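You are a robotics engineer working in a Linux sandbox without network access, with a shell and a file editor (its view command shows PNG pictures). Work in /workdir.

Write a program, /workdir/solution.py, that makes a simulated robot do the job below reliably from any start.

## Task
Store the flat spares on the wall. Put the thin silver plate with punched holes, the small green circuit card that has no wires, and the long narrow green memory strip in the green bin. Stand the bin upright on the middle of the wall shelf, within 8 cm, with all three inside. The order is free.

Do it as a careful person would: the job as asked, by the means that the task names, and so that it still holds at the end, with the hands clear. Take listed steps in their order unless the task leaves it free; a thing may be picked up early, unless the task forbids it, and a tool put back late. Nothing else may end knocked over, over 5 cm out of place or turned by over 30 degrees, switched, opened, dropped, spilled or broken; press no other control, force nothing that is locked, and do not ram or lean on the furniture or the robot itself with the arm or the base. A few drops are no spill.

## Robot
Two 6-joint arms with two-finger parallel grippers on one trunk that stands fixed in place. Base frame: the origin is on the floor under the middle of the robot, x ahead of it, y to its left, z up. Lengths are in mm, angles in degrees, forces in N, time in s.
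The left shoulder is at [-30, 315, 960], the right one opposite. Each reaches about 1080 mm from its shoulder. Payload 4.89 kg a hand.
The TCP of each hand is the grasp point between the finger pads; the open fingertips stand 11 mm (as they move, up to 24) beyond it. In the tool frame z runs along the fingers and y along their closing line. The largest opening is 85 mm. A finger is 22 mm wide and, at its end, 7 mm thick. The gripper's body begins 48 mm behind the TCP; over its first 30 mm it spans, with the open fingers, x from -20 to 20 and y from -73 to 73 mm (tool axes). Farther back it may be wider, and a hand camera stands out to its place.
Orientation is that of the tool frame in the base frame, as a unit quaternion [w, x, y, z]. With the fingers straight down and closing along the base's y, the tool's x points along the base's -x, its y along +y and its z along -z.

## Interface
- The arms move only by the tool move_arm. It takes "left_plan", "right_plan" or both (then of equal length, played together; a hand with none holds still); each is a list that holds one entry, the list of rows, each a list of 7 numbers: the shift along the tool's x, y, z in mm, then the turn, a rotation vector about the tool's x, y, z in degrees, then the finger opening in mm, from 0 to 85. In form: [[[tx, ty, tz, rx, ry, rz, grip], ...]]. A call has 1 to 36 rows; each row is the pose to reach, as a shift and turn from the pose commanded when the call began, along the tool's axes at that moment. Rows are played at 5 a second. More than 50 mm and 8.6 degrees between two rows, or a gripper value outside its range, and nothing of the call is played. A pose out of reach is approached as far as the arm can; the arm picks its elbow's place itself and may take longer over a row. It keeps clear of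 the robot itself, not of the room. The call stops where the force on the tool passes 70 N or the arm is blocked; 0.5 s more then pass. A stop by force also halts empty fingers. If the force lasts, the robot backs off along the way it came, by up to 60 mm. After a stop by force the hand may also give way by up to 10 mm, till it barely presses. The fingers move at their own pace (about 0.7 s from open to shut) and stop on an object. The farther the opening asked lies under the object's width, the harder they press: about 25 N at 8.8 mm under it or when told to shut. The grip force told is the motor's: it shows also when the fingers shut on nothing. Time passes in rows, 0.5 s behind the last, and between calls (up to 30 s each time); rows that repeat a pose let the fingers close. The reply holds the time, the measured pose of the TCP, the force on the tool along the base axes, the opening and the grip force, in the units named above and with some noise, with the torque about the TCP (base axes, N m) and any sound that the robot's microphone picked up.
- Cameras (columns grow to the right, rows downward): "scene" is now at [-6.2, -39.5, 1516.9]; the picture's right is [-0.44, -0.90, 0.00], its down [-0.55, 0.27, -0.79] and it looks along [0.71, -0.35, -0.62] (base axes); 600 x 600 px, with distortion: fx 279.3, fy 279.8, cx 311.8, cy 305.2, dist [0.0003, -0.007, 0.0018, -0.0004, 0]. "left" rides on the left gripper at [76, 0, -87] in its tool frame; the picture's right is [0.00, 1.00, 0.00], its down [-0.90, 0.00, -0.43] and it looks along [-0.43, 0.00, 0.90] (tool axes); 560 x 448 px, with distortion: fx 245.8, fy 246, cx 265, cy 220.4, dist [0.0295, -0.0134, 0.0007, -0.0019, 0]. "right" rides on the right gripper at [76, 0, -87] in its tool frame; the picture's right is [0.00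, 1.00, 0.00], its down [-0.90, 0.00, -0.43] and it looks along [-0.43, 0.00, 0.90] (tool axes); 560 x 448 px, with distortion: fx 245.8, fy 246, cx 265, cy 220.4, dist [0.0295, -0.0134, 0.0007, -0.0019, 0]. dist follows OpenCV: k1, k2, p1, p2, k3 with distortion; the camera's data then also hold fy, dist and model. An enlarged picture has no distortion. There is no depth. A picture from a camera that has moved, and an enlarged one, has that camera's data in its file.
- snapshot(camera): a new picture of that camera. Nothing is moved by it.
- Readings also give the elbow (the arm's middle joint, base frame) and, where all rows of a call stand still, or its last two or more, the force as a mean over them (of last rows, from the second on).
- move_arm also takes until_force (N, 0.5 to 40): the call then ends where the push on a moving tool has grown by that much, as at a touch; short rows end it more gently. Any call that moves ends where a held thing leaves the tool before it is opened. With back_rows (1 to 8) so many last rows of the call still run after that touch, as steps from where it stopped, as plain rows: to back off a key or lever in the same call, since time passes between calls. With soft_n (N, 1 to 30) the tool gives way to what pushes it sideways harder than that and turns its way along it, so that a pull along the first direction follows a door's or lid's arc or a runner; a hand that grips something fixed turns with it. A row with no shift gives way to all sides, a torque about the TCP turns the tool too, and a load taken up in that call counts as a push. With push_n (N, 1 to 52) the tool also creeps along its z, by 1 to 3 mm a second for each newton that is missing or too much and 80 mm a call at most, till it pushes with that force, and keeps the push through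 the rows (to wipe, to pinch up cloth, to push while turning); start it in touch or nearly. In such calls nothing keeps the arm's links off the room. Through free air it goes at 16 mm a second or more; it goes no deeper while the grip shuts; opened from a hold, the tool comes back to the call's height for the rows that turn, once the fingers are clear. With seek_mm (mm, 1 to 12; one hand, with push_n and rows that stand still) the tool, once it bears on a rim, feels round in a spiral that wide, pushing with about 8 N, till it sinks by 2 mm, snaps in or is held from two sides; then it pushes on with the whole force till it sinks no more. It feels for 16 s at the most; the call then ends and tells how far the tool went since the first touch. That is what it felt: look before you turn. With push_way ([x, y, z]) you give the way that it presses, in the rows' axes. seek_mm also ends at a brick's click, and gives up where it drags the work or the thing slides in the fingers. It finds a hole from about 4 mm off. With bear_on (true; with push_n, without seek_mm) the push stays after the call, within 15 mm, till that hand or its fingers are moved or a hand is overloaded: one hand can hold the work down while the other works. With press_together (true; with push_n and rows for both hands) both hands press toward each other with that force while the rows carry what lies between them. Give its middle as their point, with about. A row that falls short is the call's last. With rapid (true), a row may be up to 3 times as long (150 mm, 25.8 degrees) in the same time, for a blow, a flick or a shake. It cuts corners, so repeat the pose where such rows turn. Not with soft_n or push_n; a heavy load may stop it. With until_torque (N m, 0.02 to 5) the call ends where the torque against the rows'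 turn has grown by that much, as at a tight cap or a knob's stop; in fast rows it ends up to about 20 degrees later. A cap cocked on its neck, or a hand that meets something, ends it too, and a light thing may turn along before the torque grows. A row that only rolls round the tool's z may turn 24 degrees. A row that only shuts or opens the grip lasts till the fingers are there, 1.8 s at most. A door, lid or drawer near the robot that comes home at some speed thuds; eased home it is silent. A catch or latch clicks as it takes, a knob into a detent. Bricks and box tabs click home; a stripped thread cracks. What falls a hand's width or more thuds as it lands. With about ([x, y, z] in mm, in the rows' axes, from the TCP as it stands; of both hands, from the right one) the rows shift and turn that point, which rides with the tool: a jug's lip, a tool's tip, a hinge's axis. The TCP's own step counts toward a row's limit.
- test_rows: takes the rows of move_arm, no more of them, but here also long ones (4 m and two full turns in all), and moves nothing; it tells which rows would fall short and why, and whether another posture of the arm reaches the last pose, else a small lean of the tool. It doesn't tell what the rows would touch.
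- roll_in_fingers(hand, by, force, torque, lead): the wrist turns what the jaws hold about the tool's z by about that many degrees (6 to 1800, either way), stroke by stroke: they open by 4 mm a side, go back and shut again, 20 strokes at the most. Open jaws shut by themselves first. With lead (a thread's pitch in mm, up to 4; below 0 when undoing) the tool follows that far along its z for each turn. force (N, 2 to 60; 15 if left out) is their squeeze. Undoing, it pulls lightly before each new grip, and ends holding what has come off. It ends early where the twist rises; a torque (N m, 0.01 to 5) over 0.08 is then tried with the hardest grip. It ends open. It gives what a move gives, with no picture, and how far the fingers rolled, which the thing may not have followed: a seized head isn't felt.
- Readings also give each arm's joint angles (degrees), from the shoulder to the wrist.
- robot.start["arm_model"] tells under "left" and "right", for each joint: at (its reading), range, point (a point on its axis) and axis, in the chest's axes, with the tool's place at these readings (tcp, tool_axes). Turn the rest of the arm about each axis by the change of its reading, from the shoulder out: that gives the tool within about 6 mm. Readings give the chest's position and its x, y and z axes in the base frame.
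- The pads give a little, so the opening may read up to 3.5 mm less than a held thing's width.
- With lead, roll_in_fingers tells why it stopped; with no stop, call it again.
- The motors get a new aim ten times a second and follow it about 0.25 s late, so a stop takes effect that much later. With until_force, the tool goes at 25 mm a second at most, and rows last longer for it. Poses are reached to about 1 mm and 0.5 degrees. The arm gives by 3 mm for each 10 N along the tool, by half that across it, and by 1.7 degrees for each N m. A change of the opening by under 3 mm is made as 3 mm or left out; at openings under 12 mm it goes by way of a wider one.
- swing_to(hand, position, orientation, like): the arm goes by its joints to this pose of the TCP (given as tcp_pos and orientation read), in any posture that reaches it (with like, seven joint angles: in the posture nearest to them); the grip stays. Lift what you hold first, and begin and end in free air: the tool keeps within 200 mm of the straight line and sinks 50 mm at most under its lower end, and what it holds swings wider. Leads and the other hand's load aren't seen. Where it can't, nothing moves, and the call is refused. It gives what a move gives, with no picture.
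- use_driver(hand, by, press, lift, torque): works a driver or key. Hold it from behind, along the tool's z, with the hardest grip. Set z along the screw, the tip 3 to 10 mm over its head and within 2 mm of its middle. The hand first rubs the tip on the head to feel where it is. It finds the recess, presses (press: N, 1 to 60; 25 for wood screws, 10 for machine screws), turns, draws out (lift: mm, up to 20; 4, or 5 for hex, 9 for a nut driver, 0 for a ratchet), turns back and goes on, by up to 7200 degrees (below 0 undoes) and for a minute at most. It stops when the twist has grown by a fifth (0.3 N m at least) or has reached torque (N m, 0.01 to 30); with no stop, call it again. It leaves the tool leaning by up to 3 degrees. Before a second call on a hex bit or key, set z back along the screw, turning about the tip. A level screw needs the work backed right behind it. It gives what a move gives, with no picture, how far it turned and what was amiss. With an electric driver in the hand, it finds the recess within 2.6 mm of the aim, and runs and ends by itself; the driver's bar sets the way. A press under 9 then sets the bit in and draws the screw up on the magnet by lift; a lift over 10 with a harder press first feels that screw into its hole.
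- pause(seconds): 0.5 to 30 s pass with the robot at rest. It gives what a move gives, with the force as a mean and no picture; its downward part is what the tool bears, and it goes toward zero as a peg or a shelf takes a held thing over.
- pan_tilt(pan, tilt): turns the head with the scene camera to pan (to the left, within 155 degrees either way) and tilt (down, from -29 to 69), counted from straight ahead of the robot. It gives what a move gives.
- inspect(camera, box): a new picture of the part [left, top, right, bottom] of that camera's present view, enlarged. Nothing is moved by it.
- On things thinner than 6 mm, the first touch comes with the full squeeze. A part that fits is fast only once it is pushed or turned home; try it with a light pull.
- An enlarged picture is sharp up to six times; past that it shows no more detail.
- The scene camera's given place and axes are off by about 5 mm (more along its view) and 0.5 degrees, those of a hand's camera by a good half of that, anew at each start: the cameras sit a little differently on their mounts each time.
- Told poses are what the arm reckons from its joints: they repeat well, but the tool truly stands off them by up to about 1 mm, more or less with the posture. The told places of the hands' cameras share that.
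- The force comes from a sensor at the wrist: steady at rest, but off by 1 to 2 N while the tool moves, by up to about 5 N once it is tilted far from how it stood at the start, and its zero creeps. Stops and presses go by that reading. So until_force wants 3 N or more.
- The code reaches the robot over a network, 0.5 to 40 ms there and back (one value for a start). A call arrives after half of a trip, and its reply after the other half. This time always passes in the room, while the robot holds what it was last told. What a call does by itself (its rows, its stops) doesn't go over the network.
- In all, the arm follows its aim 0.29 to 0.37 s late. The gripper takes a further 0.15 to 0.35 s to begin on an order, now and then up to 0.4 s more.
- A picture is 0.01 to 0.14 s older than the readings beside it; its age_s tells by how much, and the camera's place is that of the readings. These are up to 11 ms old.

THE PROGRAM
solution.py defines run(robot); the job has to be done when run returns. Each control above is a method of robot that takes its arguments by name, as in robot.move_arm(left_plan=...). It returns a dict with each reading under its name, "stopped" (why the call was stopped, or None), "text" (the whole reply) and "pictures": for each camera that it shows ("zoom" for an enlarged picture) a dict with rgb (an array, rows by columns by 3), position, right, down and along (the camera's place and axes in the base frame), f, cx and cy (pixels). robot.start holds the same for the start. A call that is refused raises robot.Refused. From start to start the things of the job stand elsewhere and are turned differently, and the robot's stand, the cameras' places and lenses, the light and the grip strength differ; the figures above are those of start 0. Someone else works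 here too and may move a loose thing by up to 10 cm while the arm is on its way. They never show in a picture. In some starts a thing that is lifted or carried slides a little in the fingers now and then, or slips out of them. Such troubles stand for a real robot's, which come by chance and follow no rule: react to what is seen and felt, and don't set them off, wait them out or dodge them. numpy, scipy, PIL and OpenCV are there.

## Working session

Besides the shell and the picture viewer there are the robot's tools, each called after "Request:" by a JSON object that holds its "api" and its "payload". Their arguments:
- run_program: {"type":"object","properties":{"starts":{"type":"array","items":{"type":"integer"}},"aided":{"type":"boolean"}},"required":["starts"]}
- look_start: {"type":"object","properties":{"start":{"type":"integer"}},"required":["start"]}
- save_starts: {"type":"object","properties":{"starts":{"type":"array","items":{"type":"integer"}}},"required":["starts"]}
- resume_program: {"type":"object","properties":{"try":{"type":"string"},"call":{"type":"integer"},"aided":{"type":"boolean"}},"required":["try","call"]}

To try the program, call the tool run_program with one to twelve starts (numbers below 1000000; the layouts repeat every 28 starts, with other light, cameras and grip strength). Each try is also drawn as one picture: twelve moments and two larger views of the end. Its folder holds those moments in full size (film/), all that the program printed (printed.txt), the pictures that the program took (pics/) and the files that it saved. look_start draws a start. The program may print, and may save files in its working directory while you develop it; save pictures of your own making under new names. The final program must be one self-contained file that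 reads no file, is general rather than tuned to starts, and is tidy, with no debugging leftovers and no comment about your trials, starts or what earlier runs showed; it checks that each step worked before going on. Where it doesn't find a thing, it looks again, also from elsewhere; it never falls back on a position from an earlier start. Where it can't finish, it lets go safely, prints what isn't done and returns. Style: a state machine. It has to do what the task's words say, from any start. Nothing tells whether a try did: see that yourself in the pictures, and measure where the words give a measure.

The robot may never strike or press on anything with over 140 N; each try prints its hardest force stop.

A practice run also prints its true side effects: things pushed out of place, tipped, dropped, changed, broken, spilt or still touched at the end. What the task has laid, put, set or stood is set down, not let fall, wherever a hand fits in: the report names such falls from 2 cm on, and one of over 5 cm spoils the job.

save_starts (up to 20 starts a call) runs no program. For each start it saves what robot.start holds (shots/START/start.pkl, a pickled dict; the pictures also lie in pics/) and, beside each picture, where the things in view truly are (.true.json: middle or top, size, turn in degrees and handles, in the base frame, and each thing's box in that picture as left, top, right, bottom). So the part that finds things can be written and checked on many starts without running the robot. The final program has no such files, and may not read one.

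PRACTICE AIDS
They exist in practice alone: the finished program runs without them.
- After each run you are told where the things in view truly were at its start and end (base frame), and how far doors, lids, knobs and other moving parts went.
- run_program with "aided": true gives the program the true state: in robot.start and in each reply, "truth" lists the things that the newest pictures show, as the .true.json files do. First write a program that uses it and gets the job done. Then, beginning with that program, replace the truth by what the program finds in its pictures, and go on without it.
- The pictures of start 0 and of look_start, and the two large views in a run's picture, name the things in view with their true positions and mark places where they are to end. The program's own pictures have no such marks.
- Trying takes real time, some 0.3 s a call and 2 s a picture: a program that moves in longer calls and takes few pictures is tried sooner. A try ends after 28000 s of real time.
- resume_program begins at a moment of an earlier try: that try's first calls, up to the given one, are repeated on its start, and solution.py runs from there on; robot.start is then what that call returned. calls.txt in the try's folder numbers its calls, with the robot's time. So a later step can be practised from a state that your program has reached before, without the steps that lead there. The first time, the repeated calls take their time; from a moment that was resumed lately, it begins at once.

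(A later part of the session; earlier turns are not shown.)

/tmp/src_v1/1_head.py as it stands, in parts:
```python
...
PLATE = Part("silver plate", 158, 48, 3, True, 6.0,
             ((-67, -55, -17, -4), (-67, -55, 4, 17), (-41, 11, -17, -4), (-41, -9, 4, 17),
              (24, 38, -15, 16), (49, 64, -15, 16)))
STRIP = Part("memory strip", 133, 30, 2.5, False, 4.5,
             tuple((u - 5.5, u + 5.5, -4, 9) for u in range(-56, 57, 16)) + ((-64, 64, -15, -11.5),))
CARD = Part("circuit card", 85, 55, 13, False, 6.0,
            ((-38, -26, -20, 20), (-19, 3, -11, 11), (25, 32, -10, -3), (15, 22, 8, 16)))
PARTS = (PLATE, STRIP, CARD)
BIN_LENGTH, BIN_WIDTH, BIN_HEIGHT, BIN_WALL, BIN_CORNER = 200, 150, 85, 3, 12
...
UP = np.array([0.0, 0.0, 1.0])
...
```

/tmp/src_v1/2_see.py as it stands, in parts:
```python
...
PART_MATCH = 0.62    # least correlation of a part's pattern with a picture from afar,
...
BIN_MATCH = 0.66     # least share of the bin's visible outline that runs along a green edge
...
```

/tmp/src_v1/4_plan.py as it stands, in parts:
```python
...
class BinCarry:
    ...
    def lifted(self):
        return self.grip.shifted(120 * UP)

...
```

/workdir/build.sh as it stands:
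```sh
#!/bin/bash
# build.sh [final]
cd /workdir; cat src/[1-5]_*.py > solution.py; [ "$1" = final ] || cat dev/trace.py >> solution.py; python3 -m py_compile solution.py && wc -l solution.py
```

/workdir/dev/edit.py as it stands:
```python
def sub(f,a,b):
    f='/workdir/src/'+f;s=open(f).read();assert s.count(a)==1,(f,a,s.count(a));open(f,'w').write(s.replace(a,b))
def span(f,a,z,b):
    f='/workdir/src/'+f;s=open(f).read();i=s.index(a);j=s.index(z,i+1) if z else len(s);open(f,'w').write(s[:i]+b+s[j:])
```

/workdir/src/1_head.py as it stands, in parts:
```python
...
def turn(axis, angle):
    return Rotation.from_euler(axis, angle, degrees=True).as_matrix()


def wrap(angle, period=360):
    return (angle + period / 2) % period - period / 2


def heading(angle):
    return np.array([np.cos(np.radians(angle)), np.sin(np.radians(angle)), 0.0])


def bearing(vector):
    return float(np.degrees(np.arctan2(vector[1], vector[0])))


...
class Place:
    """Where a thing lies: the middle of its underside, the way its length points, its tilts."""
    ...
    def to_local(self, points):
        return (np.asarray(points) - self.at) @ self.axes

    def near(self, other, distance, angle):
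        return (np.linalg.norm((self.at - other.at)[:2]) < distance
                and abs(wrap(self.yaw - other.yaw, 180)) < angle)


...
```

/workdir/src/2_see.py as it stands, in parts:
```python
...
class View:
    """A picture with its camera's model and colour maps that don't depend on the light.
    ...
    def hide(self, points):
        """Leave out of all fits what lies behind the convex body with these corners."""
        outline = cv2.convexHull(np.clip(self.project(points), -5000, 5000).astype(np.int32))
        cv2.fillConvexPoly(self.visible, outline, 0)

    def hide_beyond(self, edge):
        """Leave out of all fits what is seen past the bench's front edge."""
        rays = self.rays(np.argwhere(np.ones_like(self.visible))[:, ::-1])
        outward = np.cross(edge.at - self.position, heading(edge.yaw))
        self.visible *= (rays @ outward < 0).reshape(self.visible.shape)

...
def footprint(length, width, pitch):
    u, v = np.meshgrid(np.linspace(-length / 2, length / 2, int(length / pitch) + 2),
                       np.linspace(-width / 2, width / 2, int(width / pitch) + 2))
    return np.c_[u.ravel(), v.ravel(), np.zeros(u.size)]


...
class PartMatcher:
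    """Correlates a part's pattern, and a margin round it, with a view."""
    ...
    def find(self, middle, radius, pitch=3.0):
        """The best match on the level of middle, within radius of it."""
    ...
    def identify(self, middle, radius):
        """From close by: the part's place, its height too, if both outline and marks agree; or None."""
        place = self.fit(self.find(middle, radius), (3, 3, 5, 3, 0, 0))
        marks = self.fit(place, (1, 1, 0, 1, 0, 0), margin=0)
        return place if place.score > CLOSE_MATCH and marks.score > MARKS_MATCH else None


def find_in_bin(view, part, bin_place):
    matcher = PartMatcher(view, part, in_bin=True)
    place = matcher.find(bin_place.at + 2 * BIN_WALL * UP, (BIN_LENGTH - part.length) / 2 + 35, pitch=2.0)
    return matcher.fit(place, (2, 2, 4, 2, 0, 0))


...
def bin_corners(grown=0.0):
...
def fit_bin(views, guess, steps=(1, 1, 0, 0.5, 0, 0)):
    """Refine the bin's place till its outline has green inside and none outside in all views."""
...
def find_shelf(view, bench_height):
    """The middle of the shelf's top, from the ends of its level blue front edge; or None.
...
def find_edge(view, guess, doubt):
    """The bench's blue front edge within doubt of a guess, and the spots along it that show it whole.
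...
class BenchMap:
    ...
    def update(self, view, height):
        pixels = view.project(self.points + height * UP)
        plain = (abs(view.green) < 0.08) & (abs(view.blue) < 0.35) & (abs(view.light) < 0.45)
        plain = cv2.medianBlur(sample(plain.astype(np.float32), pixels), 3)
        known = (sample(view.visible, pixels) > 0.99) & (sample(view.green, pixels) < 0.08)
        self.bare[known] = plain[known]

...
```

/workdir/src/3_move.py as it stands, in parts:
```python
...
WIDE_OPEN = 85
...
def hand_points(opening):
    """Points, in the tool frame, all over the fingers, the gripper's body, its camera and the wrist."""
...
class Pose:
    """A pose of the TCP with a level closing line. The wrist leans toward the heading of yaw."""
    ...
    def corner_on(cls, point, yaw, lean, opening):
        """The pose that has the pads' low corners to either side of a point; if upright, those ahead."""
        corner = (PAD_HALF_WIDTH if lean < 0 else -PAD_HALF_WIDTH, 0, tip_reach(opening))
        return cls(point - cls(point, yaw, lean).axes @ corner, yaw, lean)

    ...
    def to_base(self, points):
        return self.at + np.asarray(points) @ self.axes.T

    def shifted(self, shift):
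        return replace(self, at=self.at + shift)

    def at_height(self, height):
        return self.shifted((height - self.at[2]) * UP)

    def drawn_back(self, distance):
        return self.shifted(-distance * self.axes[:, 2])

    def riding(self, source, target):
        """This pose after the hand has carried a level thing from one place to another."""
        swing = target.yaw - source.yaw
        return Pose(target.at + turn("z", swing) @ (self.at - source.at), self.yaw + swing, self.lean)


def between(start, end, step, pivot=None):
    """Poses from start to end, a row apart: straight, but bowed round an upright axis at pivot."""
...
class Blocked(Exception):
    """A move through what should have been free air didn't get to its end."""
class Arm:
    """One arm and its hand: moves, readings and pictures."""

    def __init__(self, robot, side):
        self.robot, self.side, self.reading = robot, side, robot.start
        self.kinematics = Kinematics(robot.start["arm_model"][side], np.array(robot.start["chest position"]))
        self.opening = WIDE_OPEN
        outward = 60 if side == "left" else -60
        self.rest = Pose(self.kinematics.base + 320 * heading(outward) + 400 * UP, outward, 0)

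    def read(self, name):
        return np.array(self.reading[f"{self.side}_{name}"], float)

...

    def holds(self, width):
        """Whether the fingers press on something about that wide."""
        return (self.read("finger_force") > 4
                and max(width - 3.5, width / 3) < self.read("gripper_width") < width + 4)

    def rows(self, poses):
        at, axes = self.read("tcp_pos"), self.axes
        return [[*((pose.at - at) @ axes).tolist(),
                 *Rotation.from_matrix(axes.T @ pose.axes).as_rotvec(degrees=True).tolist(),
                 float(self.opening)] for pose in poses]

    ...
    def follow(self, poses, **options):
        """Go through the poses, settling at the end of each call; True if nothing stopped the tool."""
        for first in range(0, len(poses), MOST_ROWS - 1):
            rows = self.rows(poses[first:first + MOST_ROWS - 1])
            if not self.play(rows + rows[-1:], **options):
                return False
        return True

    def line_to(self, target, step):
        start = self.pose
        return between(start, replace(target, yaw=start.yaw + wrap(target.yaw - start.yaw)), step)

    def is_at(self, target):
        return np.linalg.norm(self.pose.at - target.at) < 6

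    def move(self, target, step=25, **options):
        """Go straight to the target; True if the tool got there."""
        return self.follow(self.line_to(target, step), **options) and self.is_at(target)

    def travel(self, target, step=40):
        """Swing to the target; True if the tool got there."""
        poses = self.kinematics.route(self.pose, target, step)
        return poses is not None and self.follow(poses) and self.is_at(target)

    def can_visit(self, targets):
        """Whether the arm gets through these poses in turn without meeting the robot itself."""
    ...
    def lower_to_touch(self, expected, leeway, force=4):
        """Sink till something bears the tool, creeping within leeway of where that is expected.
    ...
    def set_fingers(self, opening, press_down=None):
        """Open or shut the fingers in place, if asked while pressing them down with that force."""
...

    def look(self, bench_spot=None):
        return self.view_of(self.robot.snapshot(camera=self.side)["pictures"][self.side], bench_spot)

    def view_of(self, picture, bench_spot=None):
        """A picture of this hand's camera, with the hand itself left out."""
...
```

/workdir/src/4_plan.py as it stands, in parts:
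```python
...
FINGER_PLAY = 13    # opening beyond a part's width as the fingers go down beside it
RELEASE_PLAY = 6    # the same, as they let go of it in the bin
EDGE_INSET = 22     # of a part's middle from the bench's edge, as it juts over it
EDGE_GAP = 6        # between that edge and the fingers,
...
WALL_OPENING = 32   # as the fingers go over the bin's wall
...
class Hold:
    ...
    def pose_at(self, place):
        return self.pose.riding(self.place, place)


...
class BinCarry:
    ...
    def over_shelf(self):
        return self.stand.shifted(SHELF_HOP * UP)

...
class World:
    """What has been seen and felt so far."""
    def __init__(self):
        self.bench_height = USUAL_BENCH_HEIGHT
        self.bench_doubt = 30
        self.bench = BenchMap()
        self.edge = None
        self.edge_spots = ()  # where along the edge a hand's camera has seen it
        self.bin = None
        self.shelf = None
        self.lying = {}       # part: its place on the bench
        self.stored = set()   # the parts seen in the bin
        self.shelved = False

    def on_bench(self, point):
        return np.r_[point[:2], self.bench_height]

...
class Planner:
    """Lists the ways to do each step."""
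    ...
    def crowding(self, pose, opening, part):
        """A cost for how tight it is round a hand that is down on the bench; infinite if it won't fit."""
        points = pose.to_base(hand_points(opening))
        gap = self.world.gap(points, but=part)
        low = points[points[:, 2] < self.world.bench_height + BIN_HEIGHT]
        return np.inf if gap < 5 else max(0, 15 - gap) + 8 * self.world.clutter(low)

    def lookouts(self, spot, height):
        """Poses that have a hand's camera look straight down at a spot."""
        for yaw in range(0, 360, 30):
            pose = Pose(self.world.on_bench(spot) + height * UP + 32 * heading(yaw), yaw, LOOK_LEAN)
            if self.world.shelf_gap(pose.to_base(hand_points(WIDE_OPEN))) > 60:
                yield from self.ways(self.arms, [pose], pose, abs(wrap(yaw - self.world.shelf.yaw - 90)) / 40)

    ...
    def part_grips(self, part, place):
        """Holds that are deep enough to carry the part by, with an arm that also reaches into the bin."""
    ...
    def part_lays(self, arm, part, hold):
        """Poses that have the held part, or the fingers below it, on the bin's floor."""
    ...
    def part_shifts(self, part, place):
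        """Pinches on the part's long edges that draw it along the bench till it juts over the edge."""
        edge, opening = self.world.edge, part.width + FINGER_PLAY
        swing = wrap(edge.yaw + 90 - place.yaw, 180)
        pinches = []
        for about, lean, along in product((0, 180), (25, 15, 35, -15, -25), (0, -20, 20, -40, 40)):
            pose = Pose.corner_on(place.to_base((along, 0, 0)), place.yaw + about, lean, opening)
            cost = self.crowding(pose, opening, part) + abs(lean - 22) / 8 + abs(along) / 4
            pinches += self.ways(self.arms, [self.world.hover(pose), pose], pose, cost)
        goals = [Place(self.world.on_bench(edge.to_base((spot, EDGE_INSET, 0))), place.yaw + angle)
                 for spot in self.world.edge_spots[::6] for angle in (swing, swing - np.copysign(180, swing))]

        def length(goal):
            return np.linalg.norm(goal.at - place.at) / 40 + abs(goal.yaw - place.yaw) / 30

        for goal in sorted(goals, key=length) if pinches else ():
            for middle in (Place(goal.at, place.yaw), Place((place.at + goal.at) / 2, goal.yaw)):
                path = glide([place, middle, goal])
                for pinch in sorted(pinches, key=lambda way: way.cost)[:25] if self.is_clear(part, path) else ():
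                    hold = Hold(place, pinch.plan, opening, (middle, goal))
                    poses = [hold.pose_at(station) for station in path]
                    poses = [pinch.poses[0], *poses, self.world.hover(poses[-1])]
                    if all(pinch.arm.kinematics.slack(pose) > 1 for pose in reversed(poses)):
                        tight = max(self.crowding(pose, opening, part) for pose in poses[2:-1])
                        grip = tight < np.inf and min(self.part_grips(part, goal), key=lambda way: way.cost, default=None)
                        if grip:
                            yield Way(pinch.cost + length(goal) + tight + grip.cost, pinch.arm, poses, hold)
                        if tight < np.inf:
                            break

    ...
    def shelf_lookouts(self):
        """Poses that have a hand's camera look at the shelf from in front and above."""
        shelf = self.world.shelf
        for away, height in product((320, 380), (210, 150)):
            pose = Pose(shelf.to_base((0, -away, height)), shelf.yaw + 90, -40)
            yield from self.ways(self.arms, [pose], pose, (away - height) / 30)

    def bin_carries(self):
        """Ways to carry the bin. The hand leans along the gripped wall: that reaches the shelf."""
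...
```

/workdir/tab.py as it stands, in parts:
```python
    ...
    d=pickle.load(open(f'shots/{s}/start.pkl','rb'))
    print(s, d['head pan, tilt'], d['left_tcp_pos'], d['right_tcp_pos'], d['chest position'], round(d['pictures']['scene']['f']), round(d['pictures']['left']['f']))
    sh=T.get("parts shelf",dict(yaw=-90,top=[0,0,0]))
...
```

```bash
cd /workdir && cat > src/5_job.py <<'E'
# ------------------------------------------------------------------ the state machine

class State(Enum):
    SURVEY = auto()
    FIND_BIN = auto()
    CHOOSE_PART = auto()
    FIND_PART = auto()
    MEASURE_EDGE = auto()
    APPROACH_PART = auto()
    SLIDE_PART = auto()
    SHIFT_PART = auto()
    GRIP_PART = auto()
    CARRY_PART = auto()
    LAY_PART = auto()
    CHECK_PART = auto()
    MEASURE_SHELF = auto()
    CHECK_CONTENTS = auto()
    APPROACH_BIN = auto()
    GRIP_BIN = auto()
    CARRY_BIN = auto()
    STAND_BIN = auto()
    CHECK_BIN = auto()
    RECOVER = auto()
    FINISH = auto()


MOST_VISITS = 20  # of one state for one thing
MOST_RECOVERIES = 6


class Job:
    """Each state is the method of its name: it does one step, checks it and gives the next state."""

    def __init__(self, robot):
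        self.robot = robot
        self.world = World()
        self.arms = [Arm(robot, "left"), Arm(robot, "right")]
        self.planner = Planner(self.world, self.arms)
        self.arm = self.arms[1]   # the one at work
        self.part = None          # the part being stored
        self.hold = None          # how it is taken,
        self.lay = None           # and laid down
        self.carry = None         # how the bin is carried
        self.way_back = None      # poses over and at the place that the thing in the hand came from
        self.misses = []          # holds on the part that failed
        self.mistaken = []        # places where a closer look didn't show the part
        self.put_off = Counter()  # how often each part has been left for later
        self.bin_fell = False

    def run(self):
        state, visits = State.SURVEY, Counter()
        while state:
            visits[state, self.part] += 1
            if visits[state, self.part] > (MOST_RECOVERIES if state == State.RECOVER else MOST_VISITS):
                state = State.FINISH
            try:
                state = getattr(self, state.name.lower())()
            except (Blocked, self.robot.Refused) as trouble:
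                print(f"{state.name}: {trouble}")
                state = None if state == State.FINISH else State.RECOVER
        self.report()

    def report(self):
        undone = [f"the {part.name} wasn't seen in the bin" for part in PARTS if part not in self.world.stored]
        if not self.world.shelved:
            undone.append("the bin doesn't stand on the middle of the shelf")
        print("Not done: " + "; ".join(undone) if undone else "Done: all three spares are in the bin on the shelf.")

    # ---- shared steps: moving

    def rise(self, arm):
        hover = self.world.hover(arm.pose)
        if arm.pose.at[2] < hover.at[2] - 20 and not (arm.move(hover) or arm.move(hover)):
            raise Blocked(f"the {arm.side} hand can't rise")

    def go(self, arm, pose, opening=WIDE_OPEN):
        """Take an empty hand up and over to a pose."""
        self.rise(arm)
        arm.opening = opening
        if not arm.travel(pose):
            raise Blocked(f"the {arm.side} hand didn't get through")

    def park(self, but=None):
        for arm in self.arms:
            if arm is not but and not arm.is_at(arm.rest):
                self.go(arm, arm.rest)

    def pick(self, ways, batch=200):
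        """The plan of a cheap way that the robot can go, or None. Its arm is put to work."""
        for _ in range(5):
            for way in sorted(islice(ways, batch), key=lambda way: way.cost)[:10]:
                self.park(but=way.arm)
                if way.arm.can_visit(way.poses):
                    self.arm = way.arm
                    return way.plan
        return None

    def put_back(self):
        """Set whatever the hand holds down where it came from, and let go of it."""
        arm = self.arm
        if self.way_back and arm.holds():
            above, down = self.way_back
            if np.linalg.norm((arm.pose.at - down.at)[:2]) > 10:
                arm.move(arm.pose.at_height(above.at[2]))
                arm.travel(above, step=25)
            if arm.lower_to_touch(arm.pose.at_height(down.at[2]), 20, force=7) is None:
                raise Blocked(f"nothing bears what the {arm.side} hand holds")
        self.way_back = None
        if arm.holds():
            arm.set_fingers(min(arm.read("gripper_width") + 2 * RELEASE_PLAY, WIDE_OPEN))
            arm.move(arm.pose.shifted(60 * UP))

    # ---- shared steps: looking

    def look_down_at(self, spot, height):
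        pose = self.pick(self.planner.lookouts(spot, height))
        if pose is None:
            return None
        self.go(self.arm, pose)
        return self.arm.look(self.world.on_bench(spot))

    def look_with_head(self, pan, tilt, bench_spot=None):
        self.park()
        self.robot.pan_tilt(pan=float(np.clip(pan, -150, 150)), tilt=float(tilt))
        return View(self.robot.snapshot(camera="scene")["pictures"]["scene"], bench_spot)

    def views_of_bench(self, first_spot):
        """Ever more (view, spot) of the bench: round a spot, then all along its front, then from the head."""
        row = [self.world.edge.to_base((along, 190, 0)) for along in (0, 280, -280, -560)]
        row.sort(key=lambda spot: np.linalg.norm(spot - first_spot))
        for spot in [first_spot] + row:
            view = self.look_down_at(spot, 280)
            if view:
                yield view, spot
        for spot in row[:2]:
            yield self.look_with_head(bearing(spot), 50, spot), spot

    def note_bin(self, view):
        """Update the bin's place on the bench from a view; True if the view shows it."""
        known = self.world.bin
        place = known and fit_bin([view], self.world.level(known))
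        if not place or place.score < BIN_MATCH:
            place = find_bin(view, self.world.bench_height)
        if not place or place.score < BIN_MATCH:
            return False
        self.world.bin = replace(place, yaw=known.yaw + wrap(place.yaw - known.yaw, 180)) if known else place
        return True

    def note_bench(self, view):
        """Update the bench's map from a view, and leave the bin and the floor out of the view."""
        world = self.world
        outline = fit_bin([view], world.level(world.bin))
        view.hide((outline if outline.score > BIN_MATCH else world.level(world.bin)).to_base(bin_corners(5)))
        if world.edge:
            view.hide_beyond(world.level(world.edge))
        world.bench.update(view, world.bench_height)

    # ---- states: getting to know the room

    def survey(self):
        world, start = self.world, self.robot.start
        views = [arm.view_of(start["pictures"][arm.side]) if arm.reading is start else arm.look() for arm in self.arms]
        showing = [view for view in views + [View(start["pictures"]["scene"])] if self.note_bin(view)]
        if showing:
            world.bin = fit_bin(showing, world.bin, (1, 1, 1, 0.5, 0, 0))
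            world.bench_height = world.bin.at[2]
        for sweep, tilt in product((0, -35, 35, -70, 70), (30, 10)):
            view = self.look_with_head(start["head pan, tilt"][0] + sweep, tilt)
            world.shelf = find_shelf(view, world.bench_height) or world.shelf
            if world.shelf:
                halfway = world.shelf.to_base(world.shelf.to_local(np.zeros(3)) * (0, 0.6, 0))
                world.edge, world.edge_spots = find_edge(view, Place(world.on_bench(halfway), world.shelf.yaw), 300)
            if world.edge:
                break
        else:
            print("The wall shelf and the bench under it are nowhere to be seen.")
            return State.FINISH
        if not showing:
            return State.FIND_BIN
        for view in views:
            self.note_bench(view)
        for part in PARTS:
            place = max((PartMatcher(view, part).find(world.bin.at, 600) for view in views), key=lambda fit: fit.score)
            if place.score > PART_MATCH:
                world.lying[part] = place
        return State.CHOOSE_PART

    def find_bin(self):
        world = self.world
        if any(self.note_bin(view) for view, _ in self.views_of_bench(world.edge.to_base((0, 250, 0)))):
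            return State.CHOOSE_PART
        print("The green bin is nowhere to be seen standing on the bench.")
        return State.FINISH

    def choose_part(self):
        world = self.world
        waiting = [part for part in PARTS if part not in world.stored and self.put_off[part] < 2]

        def hemmed_in(part):
            place = part in world.lying and world.level(world.lying[part])
            return place and not (any(self.planner.part_grips(part, place)) or any(self.planner.part_shifts(part, place)))

        self.part = min(waiting, key=lambda part: (self.put_off[part], hemmed_in(part)), default=None)
        self.misses, self.mistaken = [], []
        if self.part is None:
            return State.MEASURE_SHELF
        return State.MEASURE_EDGE if self.part in world.lying else State.FIND_PART

    def leave_for_later(self, why):
        print(f"The {self.part.name} {why}.")
        self.put_off[self.part] += 1
        return State.CHOOSE_PART

    # ---- states: a part goes into the bin

    def find_part(self):
        world, part = self.world, self.part
        for view, spot in self.views_of_bench(world.lying.pop(part, world.bin).at):
            self.note_bin(view)
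            self.note_bench(view)
            for wrong in self.mistaken[1:]:
                view.hide(world.level(wrong).to_base(footprint(part.length, part.width, part.length)))
            place = PartMatcher(view, part).find(world.on_bench(spot), 330)
            if place.score > PART_MATCH:
                world.lying[part] = place
                return State.MEASURE_EDGE
        return self.leave_for_later("is nowhere to be seen")

    def measure_edge(self):
        world = self.world
        if self.part.handle:
            return State.APPROACH_PART
        along = world.edge.to_local(world.lying[self.part].at)[0]
        for share, beyond in ((0.6, 60), (0.3, 60), (0, 30)):
            view = self.look_down_at(world.edge.to_base((share * along, -beyond, 0)), 250)
            edge, spots = find_edge(view, world.level(world.edge), 50) if view else (None, ())
            if len(spots):
                world.edge, world.edge_spots = edge, spots
                return State.APPROACH_PART
        return self.leave_for_later("can't be gripped, as the bench's edge isn't to be seen")

    def plan_hold(self):
        """Plan how to take hold of the part as it lies; gives the state that does it, or None."""
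        part, place = self.part, self.world.level(self.world.lying[self.part])
        steps = [(State.GRIP_PART, self.planner.part_grips), (State.SHIFT_PART, self.planner.part_shifts),
                 (State.SLIDE_PART, self.planner.part_slides)]
        failed = [hold for hold in self.misses if hold.place.near(place, 8, 8)]
        for state, ways in steps:
            fresh = (way for way in ways(part, place, failed) if not way.plan.is_among(failed))
            self.hold = self.pick(fresh, batch=12)
            if self.hold:
                return state
        return None

    def approach_part(self):
        world, part = self.world, self.part
        expected = world.level(world.lying[part])
        if self.plan_hold():
            self.go(self.arm, world.hover(self.hold.pose))
            view = self.arm.look(expected.at)
        else:
            view = self.look_down_at(expected.at, 200)
        if view:
            self.note_bench(view)
        place = view and PartMatcher(view, part).identify(expected.at, 130)
        if not place:
            self.mistaken.append(expected)
            return State.FIND_PART
        world.lying[part] = place
        if world.bench_doubt > 12:
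            world.bench_height, world.bench_doubt = place.at[2], 12
        if world.edge.to_local(view.position)[1] < -30:
            edge, _ = find_edge(view_again(view), world.level(world.edge), 10)
            world.edge = edge or world.edge
        state = self.plan_hold()
        if state is None:
            return self.leave_for_later("lies where no hand gets at it")
        in_sight = np.linalg.norm(self.arm.pose.at - world.hover(self.hold.pose).at) < 60
        return state if in_sight else State.APPROACH_PART

    def reach_down(self):
        """Lower the fingers till they touch; gives how far above the planned pose, or None."""
        arm, hold = self.arm, self.hold
        self.go(arm, self.world.hover(hold.pose), hold.opening)
        return arm.lower_to_touch(hold.pose, self.world.bench_doubt + 8)

    def hold_missed(self):
        self.misses.append(self.hold)
        self.arm.set_fingers(self.hold.opening)
        self.rise(self.arm)
        return State.APPROACH_PART

    def part_drawn_along(self):
        """Expect the part where the hand has taken it, and go and look."""
        pose, hold = self.arm.pose, self.hold
        swing = pose.yaw - hold.pose.yaw
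        self.world.lying[self.part] = Place(pose.at + turn("z", swing) @ (hold.place.at - hold.pose.at), hold.place.yaw + swing)
        self.rise(self.arm)
        return State.APPROACH_PART

    def slide_part(self):
        arm, hold = self.arm, self.hold
        early = self.reach_down()
        if early is None or early > self.part.height + self.world.bench_doubt:
            return self.hold_missed()
        arm.press_along(hold.pose_at(hold.stations[-1]).at_height(arm.pose.at[2]), 8)
        self.misses.append(hold)  # counts only if the part has stayed where it was
        return self.part_drawn_along()

    def shift_part(self):
        world, arm, part, hold = self.world, self.arm, self.part, self.hold
        early = self.reach_down()
        if early is None or early > world.bench_doubt + 5:
            return self.hold_missed()
        arm.set_fingers(part.width - part.squeeze, press_down=4)
        if not arm.holds(part.width):
            return self.hold_missed()
        world.bench_height, world.bench_doubt = world.bench_height + early, 4
        level = arm.pose.at[2]
        poses = [arm.pose.at_height(level + SKIM)]
        for station in hold.stations:
            poses += between(poses[-1], hold.pose_at(station).at_height(level + SKIM).nearest_turn(arm.pose.yaw - hold.pose.yaw), 15)
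        arm.follow(poses + [poses[-1].at_height(level + 1)])
        arm.set_fingers(hold.opening)
        return self.part_drawn_along()

    def grip_part(self):
        world, arm, part, hold = self.world, self.arm, self.part, self.hold
        if part.handle:
            early = self.reach_down()
            tips = Pose.corner_on(world.on_bench(hold.place.at), 0, hold.pose.lean, hold.opening)
            error = arm.pose.at[2] - tips.at[2]
            down = early is not None and abs(error) < world.bench_doubt + 2 and arm.move(hold.pose.shifted(error * UP))
        else:
            self.go(arm, world.hover(hold.pose), hold.opening)
            down = arm.move(hold.pose, step=20, until_force=4)
        if down:
            self.way_back = world.hover(hold.pose), hold.pose
            arm.set_fingers(part.held_width - part.squeeze)
        return State.CARRY_PART if down and arm.holds(part.held_width) else self.hold_missed()

    def held_part(self):
        pose, hold = self.arm.pose, self.hold
        return Place(pose.to_base((hold.place.at - hold.pose.at) @ hold.pose.axes), hold.place.yaw + pose.yaw - hold.pose.yaw)

    def part_lost(self):
        """The part has left the fingers: it is to be looked for in the bin, then under the hand."""
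        print(f"The {self.part.name} slipped out of the fingers.")
        self.world.lying[self.part] = self.held_part()
        return State.CHECK_PART

    def carry_part(self):
        world, arm, part = self.world, self.arm, self.part
        arm.move(world.hover(arm.pose))
        for _ in range(4):
            if not arm.holds():
                return self.part_lost()
            lay, expected = self.pick(self.planner.part_lays(arm, part, self.hold)), world.level(world.bin)
            if lay is None:
                raise Blocked("the bin is out of this hand's reach")
            if arm.travel(world.hover(lay)):
                view = arm.look(expected.at)
                view.hide(self.held_part().to_base(footprint(part.length + 20, part.width + 12, part.length)))
                if self.note_bin(view) and world.bin.near(expected, 20, 8):
                    self.lay = lay.riding(expected, world.bin)
                    return State.LAY_PART
        raise Blocked("the bin isn't under the hand")

    def lay_part(self):
        world, arm, part = self.world, self.arm, self.part
        pile = sum(other.height for other in world.stored)
        arm.move(world.hover(self.lay))
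        early = arm.lower_to_touch(self.lay.shifted(pile / 2 * UP), 8 + pile / 2) if arm.holds() else None
        if not arm.holds():
            return self.part_lost()
        if early is None or early > 15 + pile:
            raise Blocked(f"the {part.name} didn't come down on the bin's floor")
        arm.move(arm.pose.shifted(UP))
        arm.set_fingers(part.held_width + RELEASE_PLAY)
        self.rise(arm)
        world.lying[part] = world.bin
        return State.CHECK_PART

    def check_part(self):
        world, part = self.world, self.part
        view = self.look_down_at(world.bin.at, 200)
        if not (view and self.note_bin(view)):
            return State.FIND_BIN
        if find_in_bin(view, part, world.bin).score < MARKS_MATCH:
            return State.FIND_PART
        world.stored.add(part)
        del world.lying[part]
        return State.CHOOSE_PART

    # ---- states: the bin goes onto the shelf

    def measure_shelf(self):
        rough = self.world.shelf
        for way in sorted(self.planner.shelf_lookouts(), key=lambda way: way.cost):
            if self.pick(iter([way])):
                self.go(self.arm, way.plan)
                shelf = find_shelf(self.arm.look(), self.world.bench_height)
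                if shelf and shelf.near(rough, 80, 8):
                    self.world.shelf = shelf
                    break
        return State.CHECK_CONTENTS

    def check_contents(self):
        """See that the bin is there and that no part has got out of it. After a fall, look all round."""
        world = self.world
        for view, spot in islice(self.views_of_bench(world.bin.at), 4 if self.bin_fell else 1):
            if not self.note_bin(view) and spot is world.bin.at:
                return State.FIND_BIN
            covered = [part for part in world.stored if find_in_bin(view, part, world.bin).score < MARKS_MATCH]
            self.note_bench(view)
            for part in covered:
                place = PartMatcher(view, part).identify(world.on_bench(spot), 300)
                if place:
                    world.stored.remove(part)
                    world.lying[part] = place
                    return State.CHOOSE_PART
        self.bin_fell = False
        return State.APPROACH_BIN

    def approach_bin(self):
        world = self.world
        self.carry = self.pick(self.planner.bin_carries())
        if self.carry is None:
            print("No grip on the bin reaches the shelf.")
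            return State.FINISH
        self.go(self.arm, self.carry.approach, WALL_OPENING)
        place = fit_bin([self.arm.look(world.bin.at)], world.bin)
        if place.score > 0.5 and place.near(world.bin, 18, 8):
            return State.GRIP_BIN
        return State.CHECK_BIN if world.bin_is_up else State.CHECK_CONTENTS

    def grip_bin(self):
        arm, carry = self.arm, self.carry
        if arm.move(carry.grip, until_force=4):
            self.way_back = carry.grip.at_height(carry.lifted.at[2]), carry.grip
            arm.set_fingers(0)
            if arm.holds(BIN_WALL):
                return State.CARRY_BIN
            arm.set_fingers(WALL_OPENING)
        arm.move(carry.approach)
        return State.CHECK_BIN if self.world.bin_is_up else State.CHECK_CONTENTS

    def bin_lost(self):
        print("The bin slipped out of the fingers.")
        self.bin_fell = True
        self.arm.set_fingers(WALL_OPENING)
        self.arm.move(self.arm.pose.drawn_back(80))
        return State.CHECK_BIN

    def carry_bin(self):
        arm, carry = self.arm, self.carry
        short = carry.over_shelf.shifted(-30 * heading(self.world.shelf.yaw + 90))
        there = (arm.move(carry.lifted, step=30) and arm.travel(short, step=30)
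                 and arm.move(carry.over_shelf, until_force=6))
        if not arm.holds():
            return self.bin_lost()
        if not there:
            raise Blocked("the bin didn't get over the shelf")
        return State.STAND_BIN

    def stand_bin(self):
        arm = self.arm
        early = arm.lower_to_touch(self.carry.stand, 25, force=7)
        if not arm.holds():
            return self.bin_lost()
        if early is None:
            raise Blocked("there is no shelf under the bin")
        arm.set_fingers(WALL_OPENING)
        arm.move(arm.pose.drawn_back(100), step=15)
        return State.CHECK_BIN

    def check_bin(self):
        world, shelf = self.world, self.world.shelf
        view = self.look_with_head(bearing(shelf.at), 20, shelf.at)
        fits = [fit_bin([view], Place(shelf.to_base((along, 0, 0)), shelf.yaw)) for along in (0, -120, 120)]
        place = max(fits, key=lambda fit: fit.score)
        if place.score < BIN_MATCH:
            return State.FIND_BIN
        world.bin = place
        world.shelved = place.near(shelf, 60, 90)
        return State.FINISH if world.shelved else State.APPROACH_BIN

    # ---- states: trouble and the end

    def recover(self):
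        self.put_back()
        self.rise(self.arm)
        if self.world.edge is None:
            return State.SURVEY
        return State.CHECK_BIN if self.carry else State.FIND_BIN

    def finish(self):
        self.put_back()
        self.park()
        return None


def run(robot):
    Job(robot).run()
E
python3 - <<'E'
exec(open('/workdir/dev/edit.py').read())
f='5_job.py'
# edge re-measure before the floor is hidden
sub(f,'''        if view:
            self.note_bench(view)
        place =''','''        if view:
            if world.edge.to_local(view.position)[1] < -30 and world.bench_doubt < 12:
                world.edge = find_edge(view, world.level(world.edge), 10)[0] or world.edge
            self.note_bench(view)
        place =''')
sub(f,'''        if world.edge.to_local(view.position)[1] < -30:
            edge, _ = find_edge(view_again(view), world.level(world.edge), 10)
            world.edge = edge or world.edge
''','')
span(f,'    def held_part(self)','    def part_lost','')
span(f,'    def part_drawn_along','    def slide_part','''    def part_in_hand(self):
        pose, hold = self.arm.pose, self.hold
        middle = pose.to_base((hold.place.at - hold.pose.at) @ hold.pose.axes)
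        return Place(middle, hold.place.yaw + pose.yaw - hold.pose.yaw)

    def part_drawn_along(self):
        """Expect the part where the hand has taken it, and go and look."""
        self.world.lying[self.part] = self.part_in_hand()
        self.rise(self.arm)
        return State.APPROACH_PART

''')
sub(f,'''        poses = [arm.pose.at_height(level + SKIM)]
        for station in hold.stations:
            poses += between(poses[-1], hold.pose_at(station).at_height(level + SKIM).nearest_turn(arm.pose.yaw - hold.pose.yaw), 15)
''','''        poses = [hold.pose.at_height(level + SKIM)]
        for station in hold.stations:
            poses += between(poses[-1], hold.pose_at(station).at_height(level + SKIM), 15)
''')
sub(f,'''            fresh = (way for way in ways(part, place, failed) if not way.plan.is_among(failed))
            self.hold = self.pick(fresh, batch=12)
''','''            self.hold = self.pick(ways(part, place), batch=12)
''')
sub(f,'''        failed = [hold for hold in self.misses if hold.place.near(place, 8, 8)]
''','')
sub(f,'''        self.misses = []          # holds on the part that failed
''','')
sub(f,'self.misses, self.mistaken = [], []','world.misses, self.mistaken = [], []')
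sub(f,'self.misses.append(self.hold)','self.world.misses.append(self.hold.pose)')
sub(f,'self.misses.append(hold)  #','self.world.misses.append(hold.pose)  #')
f='4_plan.py'
sub(f,'''        self.shelved = False
''','''        self.misses = []      # poses from which the fingers got no hold
        self.shelved = False
''')
sub(f,'''        points = pose.to_base(hand_points(opening))
        gap =''','''        if any(pose.is_like(miss) for miss in self.world.misses):
            return np.inf
        points = pose.to_base(hand_points(opening))
        gap =''')
sub(f,'''EDGE_INSET = 22 ''','''SKIM = 3            # of a part over the bench as it is drawn along
EDGE_INSET = 22 ''')
sub(f,'''        edge, opening = self.world.edge, part.width + FINGER_PLAY
        swing''','''        if part.handle:
            return
        edge, opening = self.world.edge, part.width + FINGER_PLAY
        swing''')
f='3_move.py'
sub(f,'''    def shifted(self, shift):''','''    def is_like(self, other):
        return np.linalg.norm(self.at - other.at) < 4 and np.allclose(self.axes, other.axes, atol=0.1)

    def shifted(self, shift):''')
span(f,'    def holds(self','    def rows(','''    def holds(self, width=None):
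        """Whether the fingers press on something; if a width is given, on something about that wide."""
        least, most = (max(width - 3.5, 1), width + 4) if width else (1, WIDE_OPEN)
        return self.read("finger_force") > 3 and least < self.read("gripper_width") < most

''')
sub(f,'''    def look(self, bench_spot''','''    def press_along(self, target, force):
        """Press down with that force, and go straight to the target while keeping it up."""
        self.follow([self.pose] * 5 + self.line_to(target, 6), push_n=force, push_way=(-UP @ self.axes).tolist())

    def look(self, bench_spot''')
E
cat > dev/trace.py <<'E'


# ---- development trace (not part of the final program)
import json as _json, time as _time, builtins as _b
_T={};_F=open('trace.txt','w');_S=[]
def _p(*a): _b.print(*a,file=_F,flush=True)
def print(*a): _p('!!',*a);_b.print(*a)
def _f(x): return np.round(np.asarray(x,float),1).tolist()
class _Spy:
    def __init__(s,robot):
        s._r=robot;s.start=robot.start;s.Refused=robot.Refused;s.n=0;s.log=[];s.state='';s._note('start',robot.start)
    def _note(s,name,r):
        t=r.get('truth') or []
        t=t['things'] if isinstance(t,dict) else t
        t={x['name']:x for x in t if x['name'] in ('port plate','memory module','scrap card','board bin','parts shelf')}
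        _T.update(t)
        if 'left_tcp_pos' in r: s.last={k:v for k,v in r.items() if k.startswith(('left_','right_'))}
        if r.get('pictures'):
            s.log.append(dict(n=s.n,state=s.state,cams=list(r['pictures']),truth=t,reading=s.last))
            _json.dump(s.log,open('log.json','w'))
    def __getattr__(s,name):
        def call(**k):
            s.n+=1;r=getattr(s._r,name)(**k);s._note(name,r)
            if name=='move_arm':
                a='left' if 'left_plan' in k else 'right'
                extra=[l[:75].replace('the force on the tool changed by as much as','touch') for l in r['text'].split('\n') if not l.startswith(('time','left_','right_','chest','head','left joints','right joints'))]
                _p(f"     {s.n} t{r['time']} {a[0]} n{len(k[a+'_plan'][0])} {r[a+'_tcp_pos']} F{r[a+'_ft_force']} w{r[a+'_gripper_width']}/{r[a+'_finger_force']}",*extra)
            elif name=='test_rows':
                if 'short' in r['text']: _p('     test',list(k)[0][0],r['text'][:150].replace('\n',' '))
            else: _p(f'     {s.n} {name} #{len(s.log)-1}')
            return r
        return call
_NAMES={PLATE:('port plate',90),STRIP:('memory module',0),CARD:('scrap card',0),'bin':('board bin',90),'shelf':('parts shelf',0),'edge':('',0)}
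def _err(key,p):
    if isinstance(p,tuple): return _err(key,p[0])+f' spots {len(p[1])}'
    if not p: return 'none'
    o=f"{_f(p.at)} yaw {p.yaw:.1f} score {p.score:.2f}"+(f" tilts {p.pitch:.1f} {p.roll:.1f}" if p.tilt else '')
    t=_T.get(_NAMES.get(key,('',))[0])
    if t:
        c=t.get('top') or [*t['centre'][:2],t['foot_top_z'][0]]
        o+=f" ERR {_f(p.at-c)} {wrap(p.yaw-t['yaw']-_NAMES[key][1],180):.1f} tilt {t.get('tilt')}"
    return o
def _spy(f,name,key):
    def g(*a,**k):
        _spy.depth+=1
        try: r=f(*a,**k)
        finally: _spy.depth-=1
        kk=key if isinstance(key,str) else key(a)
        if not _spy.depth or k.get('margin')==0: _p('   ',name,getattr(kk,'name',''),_err(kk,r))
        return r
    return g
_spy.depth=0
for _n,_k in (('find_in_bin',lambda a:a[1]),('fit_bin','bin'),('find_bin','bin'),('find_shelf','shelf'),('find_edge','edge')): globals()[_n]=_spy(globals()[_n],_n,_k)
for _n in ('find','fit','identify'): setattr(PartMatcher,_n,_spy(getattr(PartMatcher,_n),_n,lambda a:a[0].part))
def _spy_state(name):
    f=getattr(Job,name)
    def g(self):
        self.robot.state=f"{name} {self.part.name if self.part else ''}";_p('==',self.robot.state,f'cpu {_time.process_time():.0f}')
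        _S.append(name.split('_')[0][:4]+(name.split('_')[-1][0].upper() if '_' in name else ''));return f(self)
    setattr(Job,name,g)
for _s in State: _spy_state(_s.name.lower())
def run(robot):
    try: Job(_Spy(robot)).run()
    finally: _b.print(' '.join(_S))
E
./build.sh
```

```text
1493 solution.py
```

Request:
{"api": "run_program", "payload": {"starts": [2,5,16], "aided": true}}

```text
start 2: the program crashed; ended at 66 s after 28 calls; force stops 0; side effects: port plate is still touched; picture: runs/010_start2/film.png
truly, at the start (base frame, mm): port plate middle [406.0, 2.0, 761.0], turned -120.0 degrees; board bin middle [380.0, -220.0, 802.0], turned 0.0 degrees; scrap card middle [454.0, -533.0, 766.0], turned -139.0 degrees; memory module middle [406.0, -666.0, 761.0], turned -13.0 degrees; parts shelf top [850.0, -230.0, 1198.0], turned -90.0 degrees
truly, at the end (base frame, mm): port plate middle [381.0, -244.0, 860.0], turned -3.0 degrees; board bin middle [423.0, -340.0, 802.0], turned 2.0 degrees; scrap card middle [454.0, -533.0, 766.0], turned -139.0 degrees; memory module middle [406.0, -666.0, 761.0], turned -13.0 degrees; parts shelf top [850.0, -230.0, 1198.0], turned -90.0 degrees; choke core middle [556.0, -297.0, 778.0], turned -125.0 degrees; copper coil middle [552.0, -310.0, 778.0], turned -125.0 degrees; copper coil middle [566.0, -289.0, 778.0], turned -125.0 degrees; steel yoke middle [581.0, -315.0, 778.0], turned -125.0 degrees; copper coil middle [565.0, -379.0, 778.0], turned -70.0 degrees; choke core middle [565.0, -392.0, 778.0], turned -70.0 degrees; pliers middle [604.0, -178.0, 768.0], turned -15.0 degrees; copper coil middle [573.0, -402.0, 778.0], turned -70.0 degrees; steel yoke middle [594.0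, -381.0, 778.0], turned -70.0 degrees; core offcut middle [665.0, -350.0, 763.0], turned 70.0 degrees; core offcut middle [685.0, -265.0, 763.0], turned -35.0 degrees
truly, parts that move: supply rocker switch turns from -11 (shut) to 11 (open) degrees: -11 at the start, -11 to -11 on the way, -11 at the end
surv chooP measE apprP shifP apprP gripP carrP
Traceback (most recent call last):
  File "solution.py", line 1492, in run
    try: Job(_Spy(robot)).run()
         ~~~~~~~~~~~~~~~~~~~~^^
  File "solution.py", line 986, in run
    state = getattr(self, state.name.lower())()
  File "solution.py", line 1488, in g
    _S.append(name.split('_')[0][:4]+(name.split('_')[-1][0].upper() if '_' in name else ''));return f(self)
                                                                                                     ~^^^^^^
  File "solution.py", line 1288, in carry_part
    view.hide(self.held_part().to_base(footprint(part.length + 20, part.width + 12, part.length)))
              ^^^^^^^^^^^^^^
AttributeError: 'Job' object has no attribute 'held_part'. Did you mean: 'check_part'?

start 5: the program crashed; ended at 67 s after 28 calls; force stops 0; side effects: port plate is still touched; picture: runs/010_start5/film.png
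truly, at the start (base frame, mm): port plate middle [375.0, 209.0, 761.0], turned 153.0 degrees; board bin middle [430.0, -170.0, 802.0], turned 0.0 degrees; scrap card middle [357.0, -352.0, 766.0], turned -141.0 degrees; memory module middle [335.0, -494.0, 761.0], turned -1.0 degrees; parts shelf top [900.0, -180.0, 1198.0], turned -90.0 degrees
truly, at the end (base frame, mm): port plate middle [437.0, -169.0, 904.0], turned 0.0 degrees; board bin middle [430.0, -170.0, 802.0], turned 0.0 degrees; scrap card middle [357.0, -352.0, 766.0], turned -141.0 degrees; memory module middle [335.0, -494.0, 761.0], turned -1.0 degrees; parts shelf top [900.0, -180.0, 1198.0], turned -90.0 degrees; choke core middle [606.0, -247.0, 778.0], turned -125.0 degrees; copper coil middle [602.0, -260.0, 778.0], turned -125.0 degrees; copper coil middle [616.0, -239.0, 778.0], turned -125.0 degrees; pliers middle [654.0, -128.0, 768.0], turned -15.0 degrees; copper coil middle [615.0, -329.0, 778.0], turned -70.0 degrees; choke core middle [615.0, -342.0, 778.0], turned -70.0 degrees; steel yoke middle [644.0, -331.0, 778.0], turned -70.0 degrees; copper coil middle [623.0, -352.0, 778.0], turned -70.0 degrees; core offcut middle [735.0, -215.0, 763.0], turned -35.0 degrees; supply hood middle [700.0, 100.0, 804.0], turned -90.0 degrees; core offcut middle [715.0, -300.0, 763.0], turned 70.0 degrees
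truly, parts that move: supply rocker switch turns from -11 (shut) to 11 (open) degrees: -11 at the start, -11 to -11 on the way, -11 at the end; scrap scale tare button slides from 0 (shut) to 2 (open) mm: -0 at the start, -0 to -0 on the way, -0 at the end; supply fan wheel turns from 0 (shut) to 360 (open) degrees: 0 at the start, 0 to 0 on the way, 0 at the end
surv chooP measE apprP shifP apprP gripP carrP
Traceback (most recent call last):
  File "solution.py", line 1492, in run
    try: Job(_Spy(robot)).run()
         ~~~~~~~~~~~~~~~~~~~~^^
  File "solution.py", line 986, in run
    state = getattr(self, state.name.lower())()
  File "solution.py", line 1488, in g
    _S.append(name.split('_')[0][:4]+(name.split('_')[-1][0].upper() if '_' in name else ''));return f(self)
                                                                                                     ~^^^^^^
  File "solution.py", line 1288, in carry_part
    view.hide(self.held_part().to_base(footprint(part.length + 20, part.width + 12, part.length)))
              ^^^^^^^^^^^^^^
AttributeError: 'Job' object has no attribute 'held_part'. Did you mean: 'check_part'?

start 16: the program crashed; ended at 86 s after 37 calls; force stops 0; side effects: port plate is still touched; picture: runs/010_start16/film.png
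truly, at the start (base frame, mm): port plate middle [380.0, -19.0, 761.0], turned 156.0 degrees; board bin middle [380.0, -220.0, 802.0], turned 0.0 degrees; scrap card middle [273.0, -581.0, 766.0], turned 21.0 degrees; memory module middle [455.0, -475.0, 761.0], turned 123.0 degrees; parts shelf top [850.0, -230.0, 1198.0], turned -90.0 degrees
truly, at the end (base frame, mm): port plate middle [388.0, -223.0, 884.0], turned 180.0 degrees; board bin middle [380.0, -220.0, 802.0], turned 0.0 degrees; scrap card middle [273.0, -581.0, 766.0], turned 21.0 degrees; memory module middle [455.0, -475.0, 761.0], turned 123.0 degrees; parts shelf top [850.0, -230.0, 1198.0], turned -90.0 degrees; choke core middle [556.0, -297.0, 778.0], turned -125.0 degrees; copper coil middle [552.0, -310.0, 778.0], turned -125.0 degrees; copper coil middle [566.0, -289.0, 778.0], turned -125.0 degrees; steel yoke middle [581.0, -315.0, 778.0], turned -125.0 degrees; copper coil middle [565.0, -379.0, 778.0], turned -70.0 degrees; choke core middle [565.0, -392.0, 778.0], turned -70.0 degrees; pliers middle [604.0, -178.0, 768.0], turned -15.0 degrees; copper coil middle [573.0, -402.0, 778.0], turned -70.0 degrees; steel yoke middle [594.0, -381.0, 778.0], turned -70.0 degrees; core offcut middle [665.0, -350.0, 763.0], turned 70.0 degrees; core offcut middle [685.0, -265.0, 763.0], turned -35.0 degrees
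surv chooP measE apprP shifP apprP shifP apprP gripP carrP
Traceback (most recent call last):
  File "solution.py", line 1492, in run
    try: Job(_Spy(robot)).run()
         ~~~~~~~~~~~~~~~~~~~~^^
  File "solution.py", line 986, in run
    state = getattr(self, state.name.lower())()
  File "solution.py", line 1488, in g
    _S.append(name.split('_')[0][:4]+(name.split('_')[-1][0].upper() if '_' in name else ''));return f(self)
                                                                                                     ~^^^^^^
  File "solution.py", line 1288, in carry_part
    view.hide(self.held_part().to_base(footprint(part.length + 20, part.width + 12, part.length)))
              ^^^^^^^^^^^^^^
AttributeError: 'Job' object has no attribute 'held_part'. Did you mean: 'check_part'?
```

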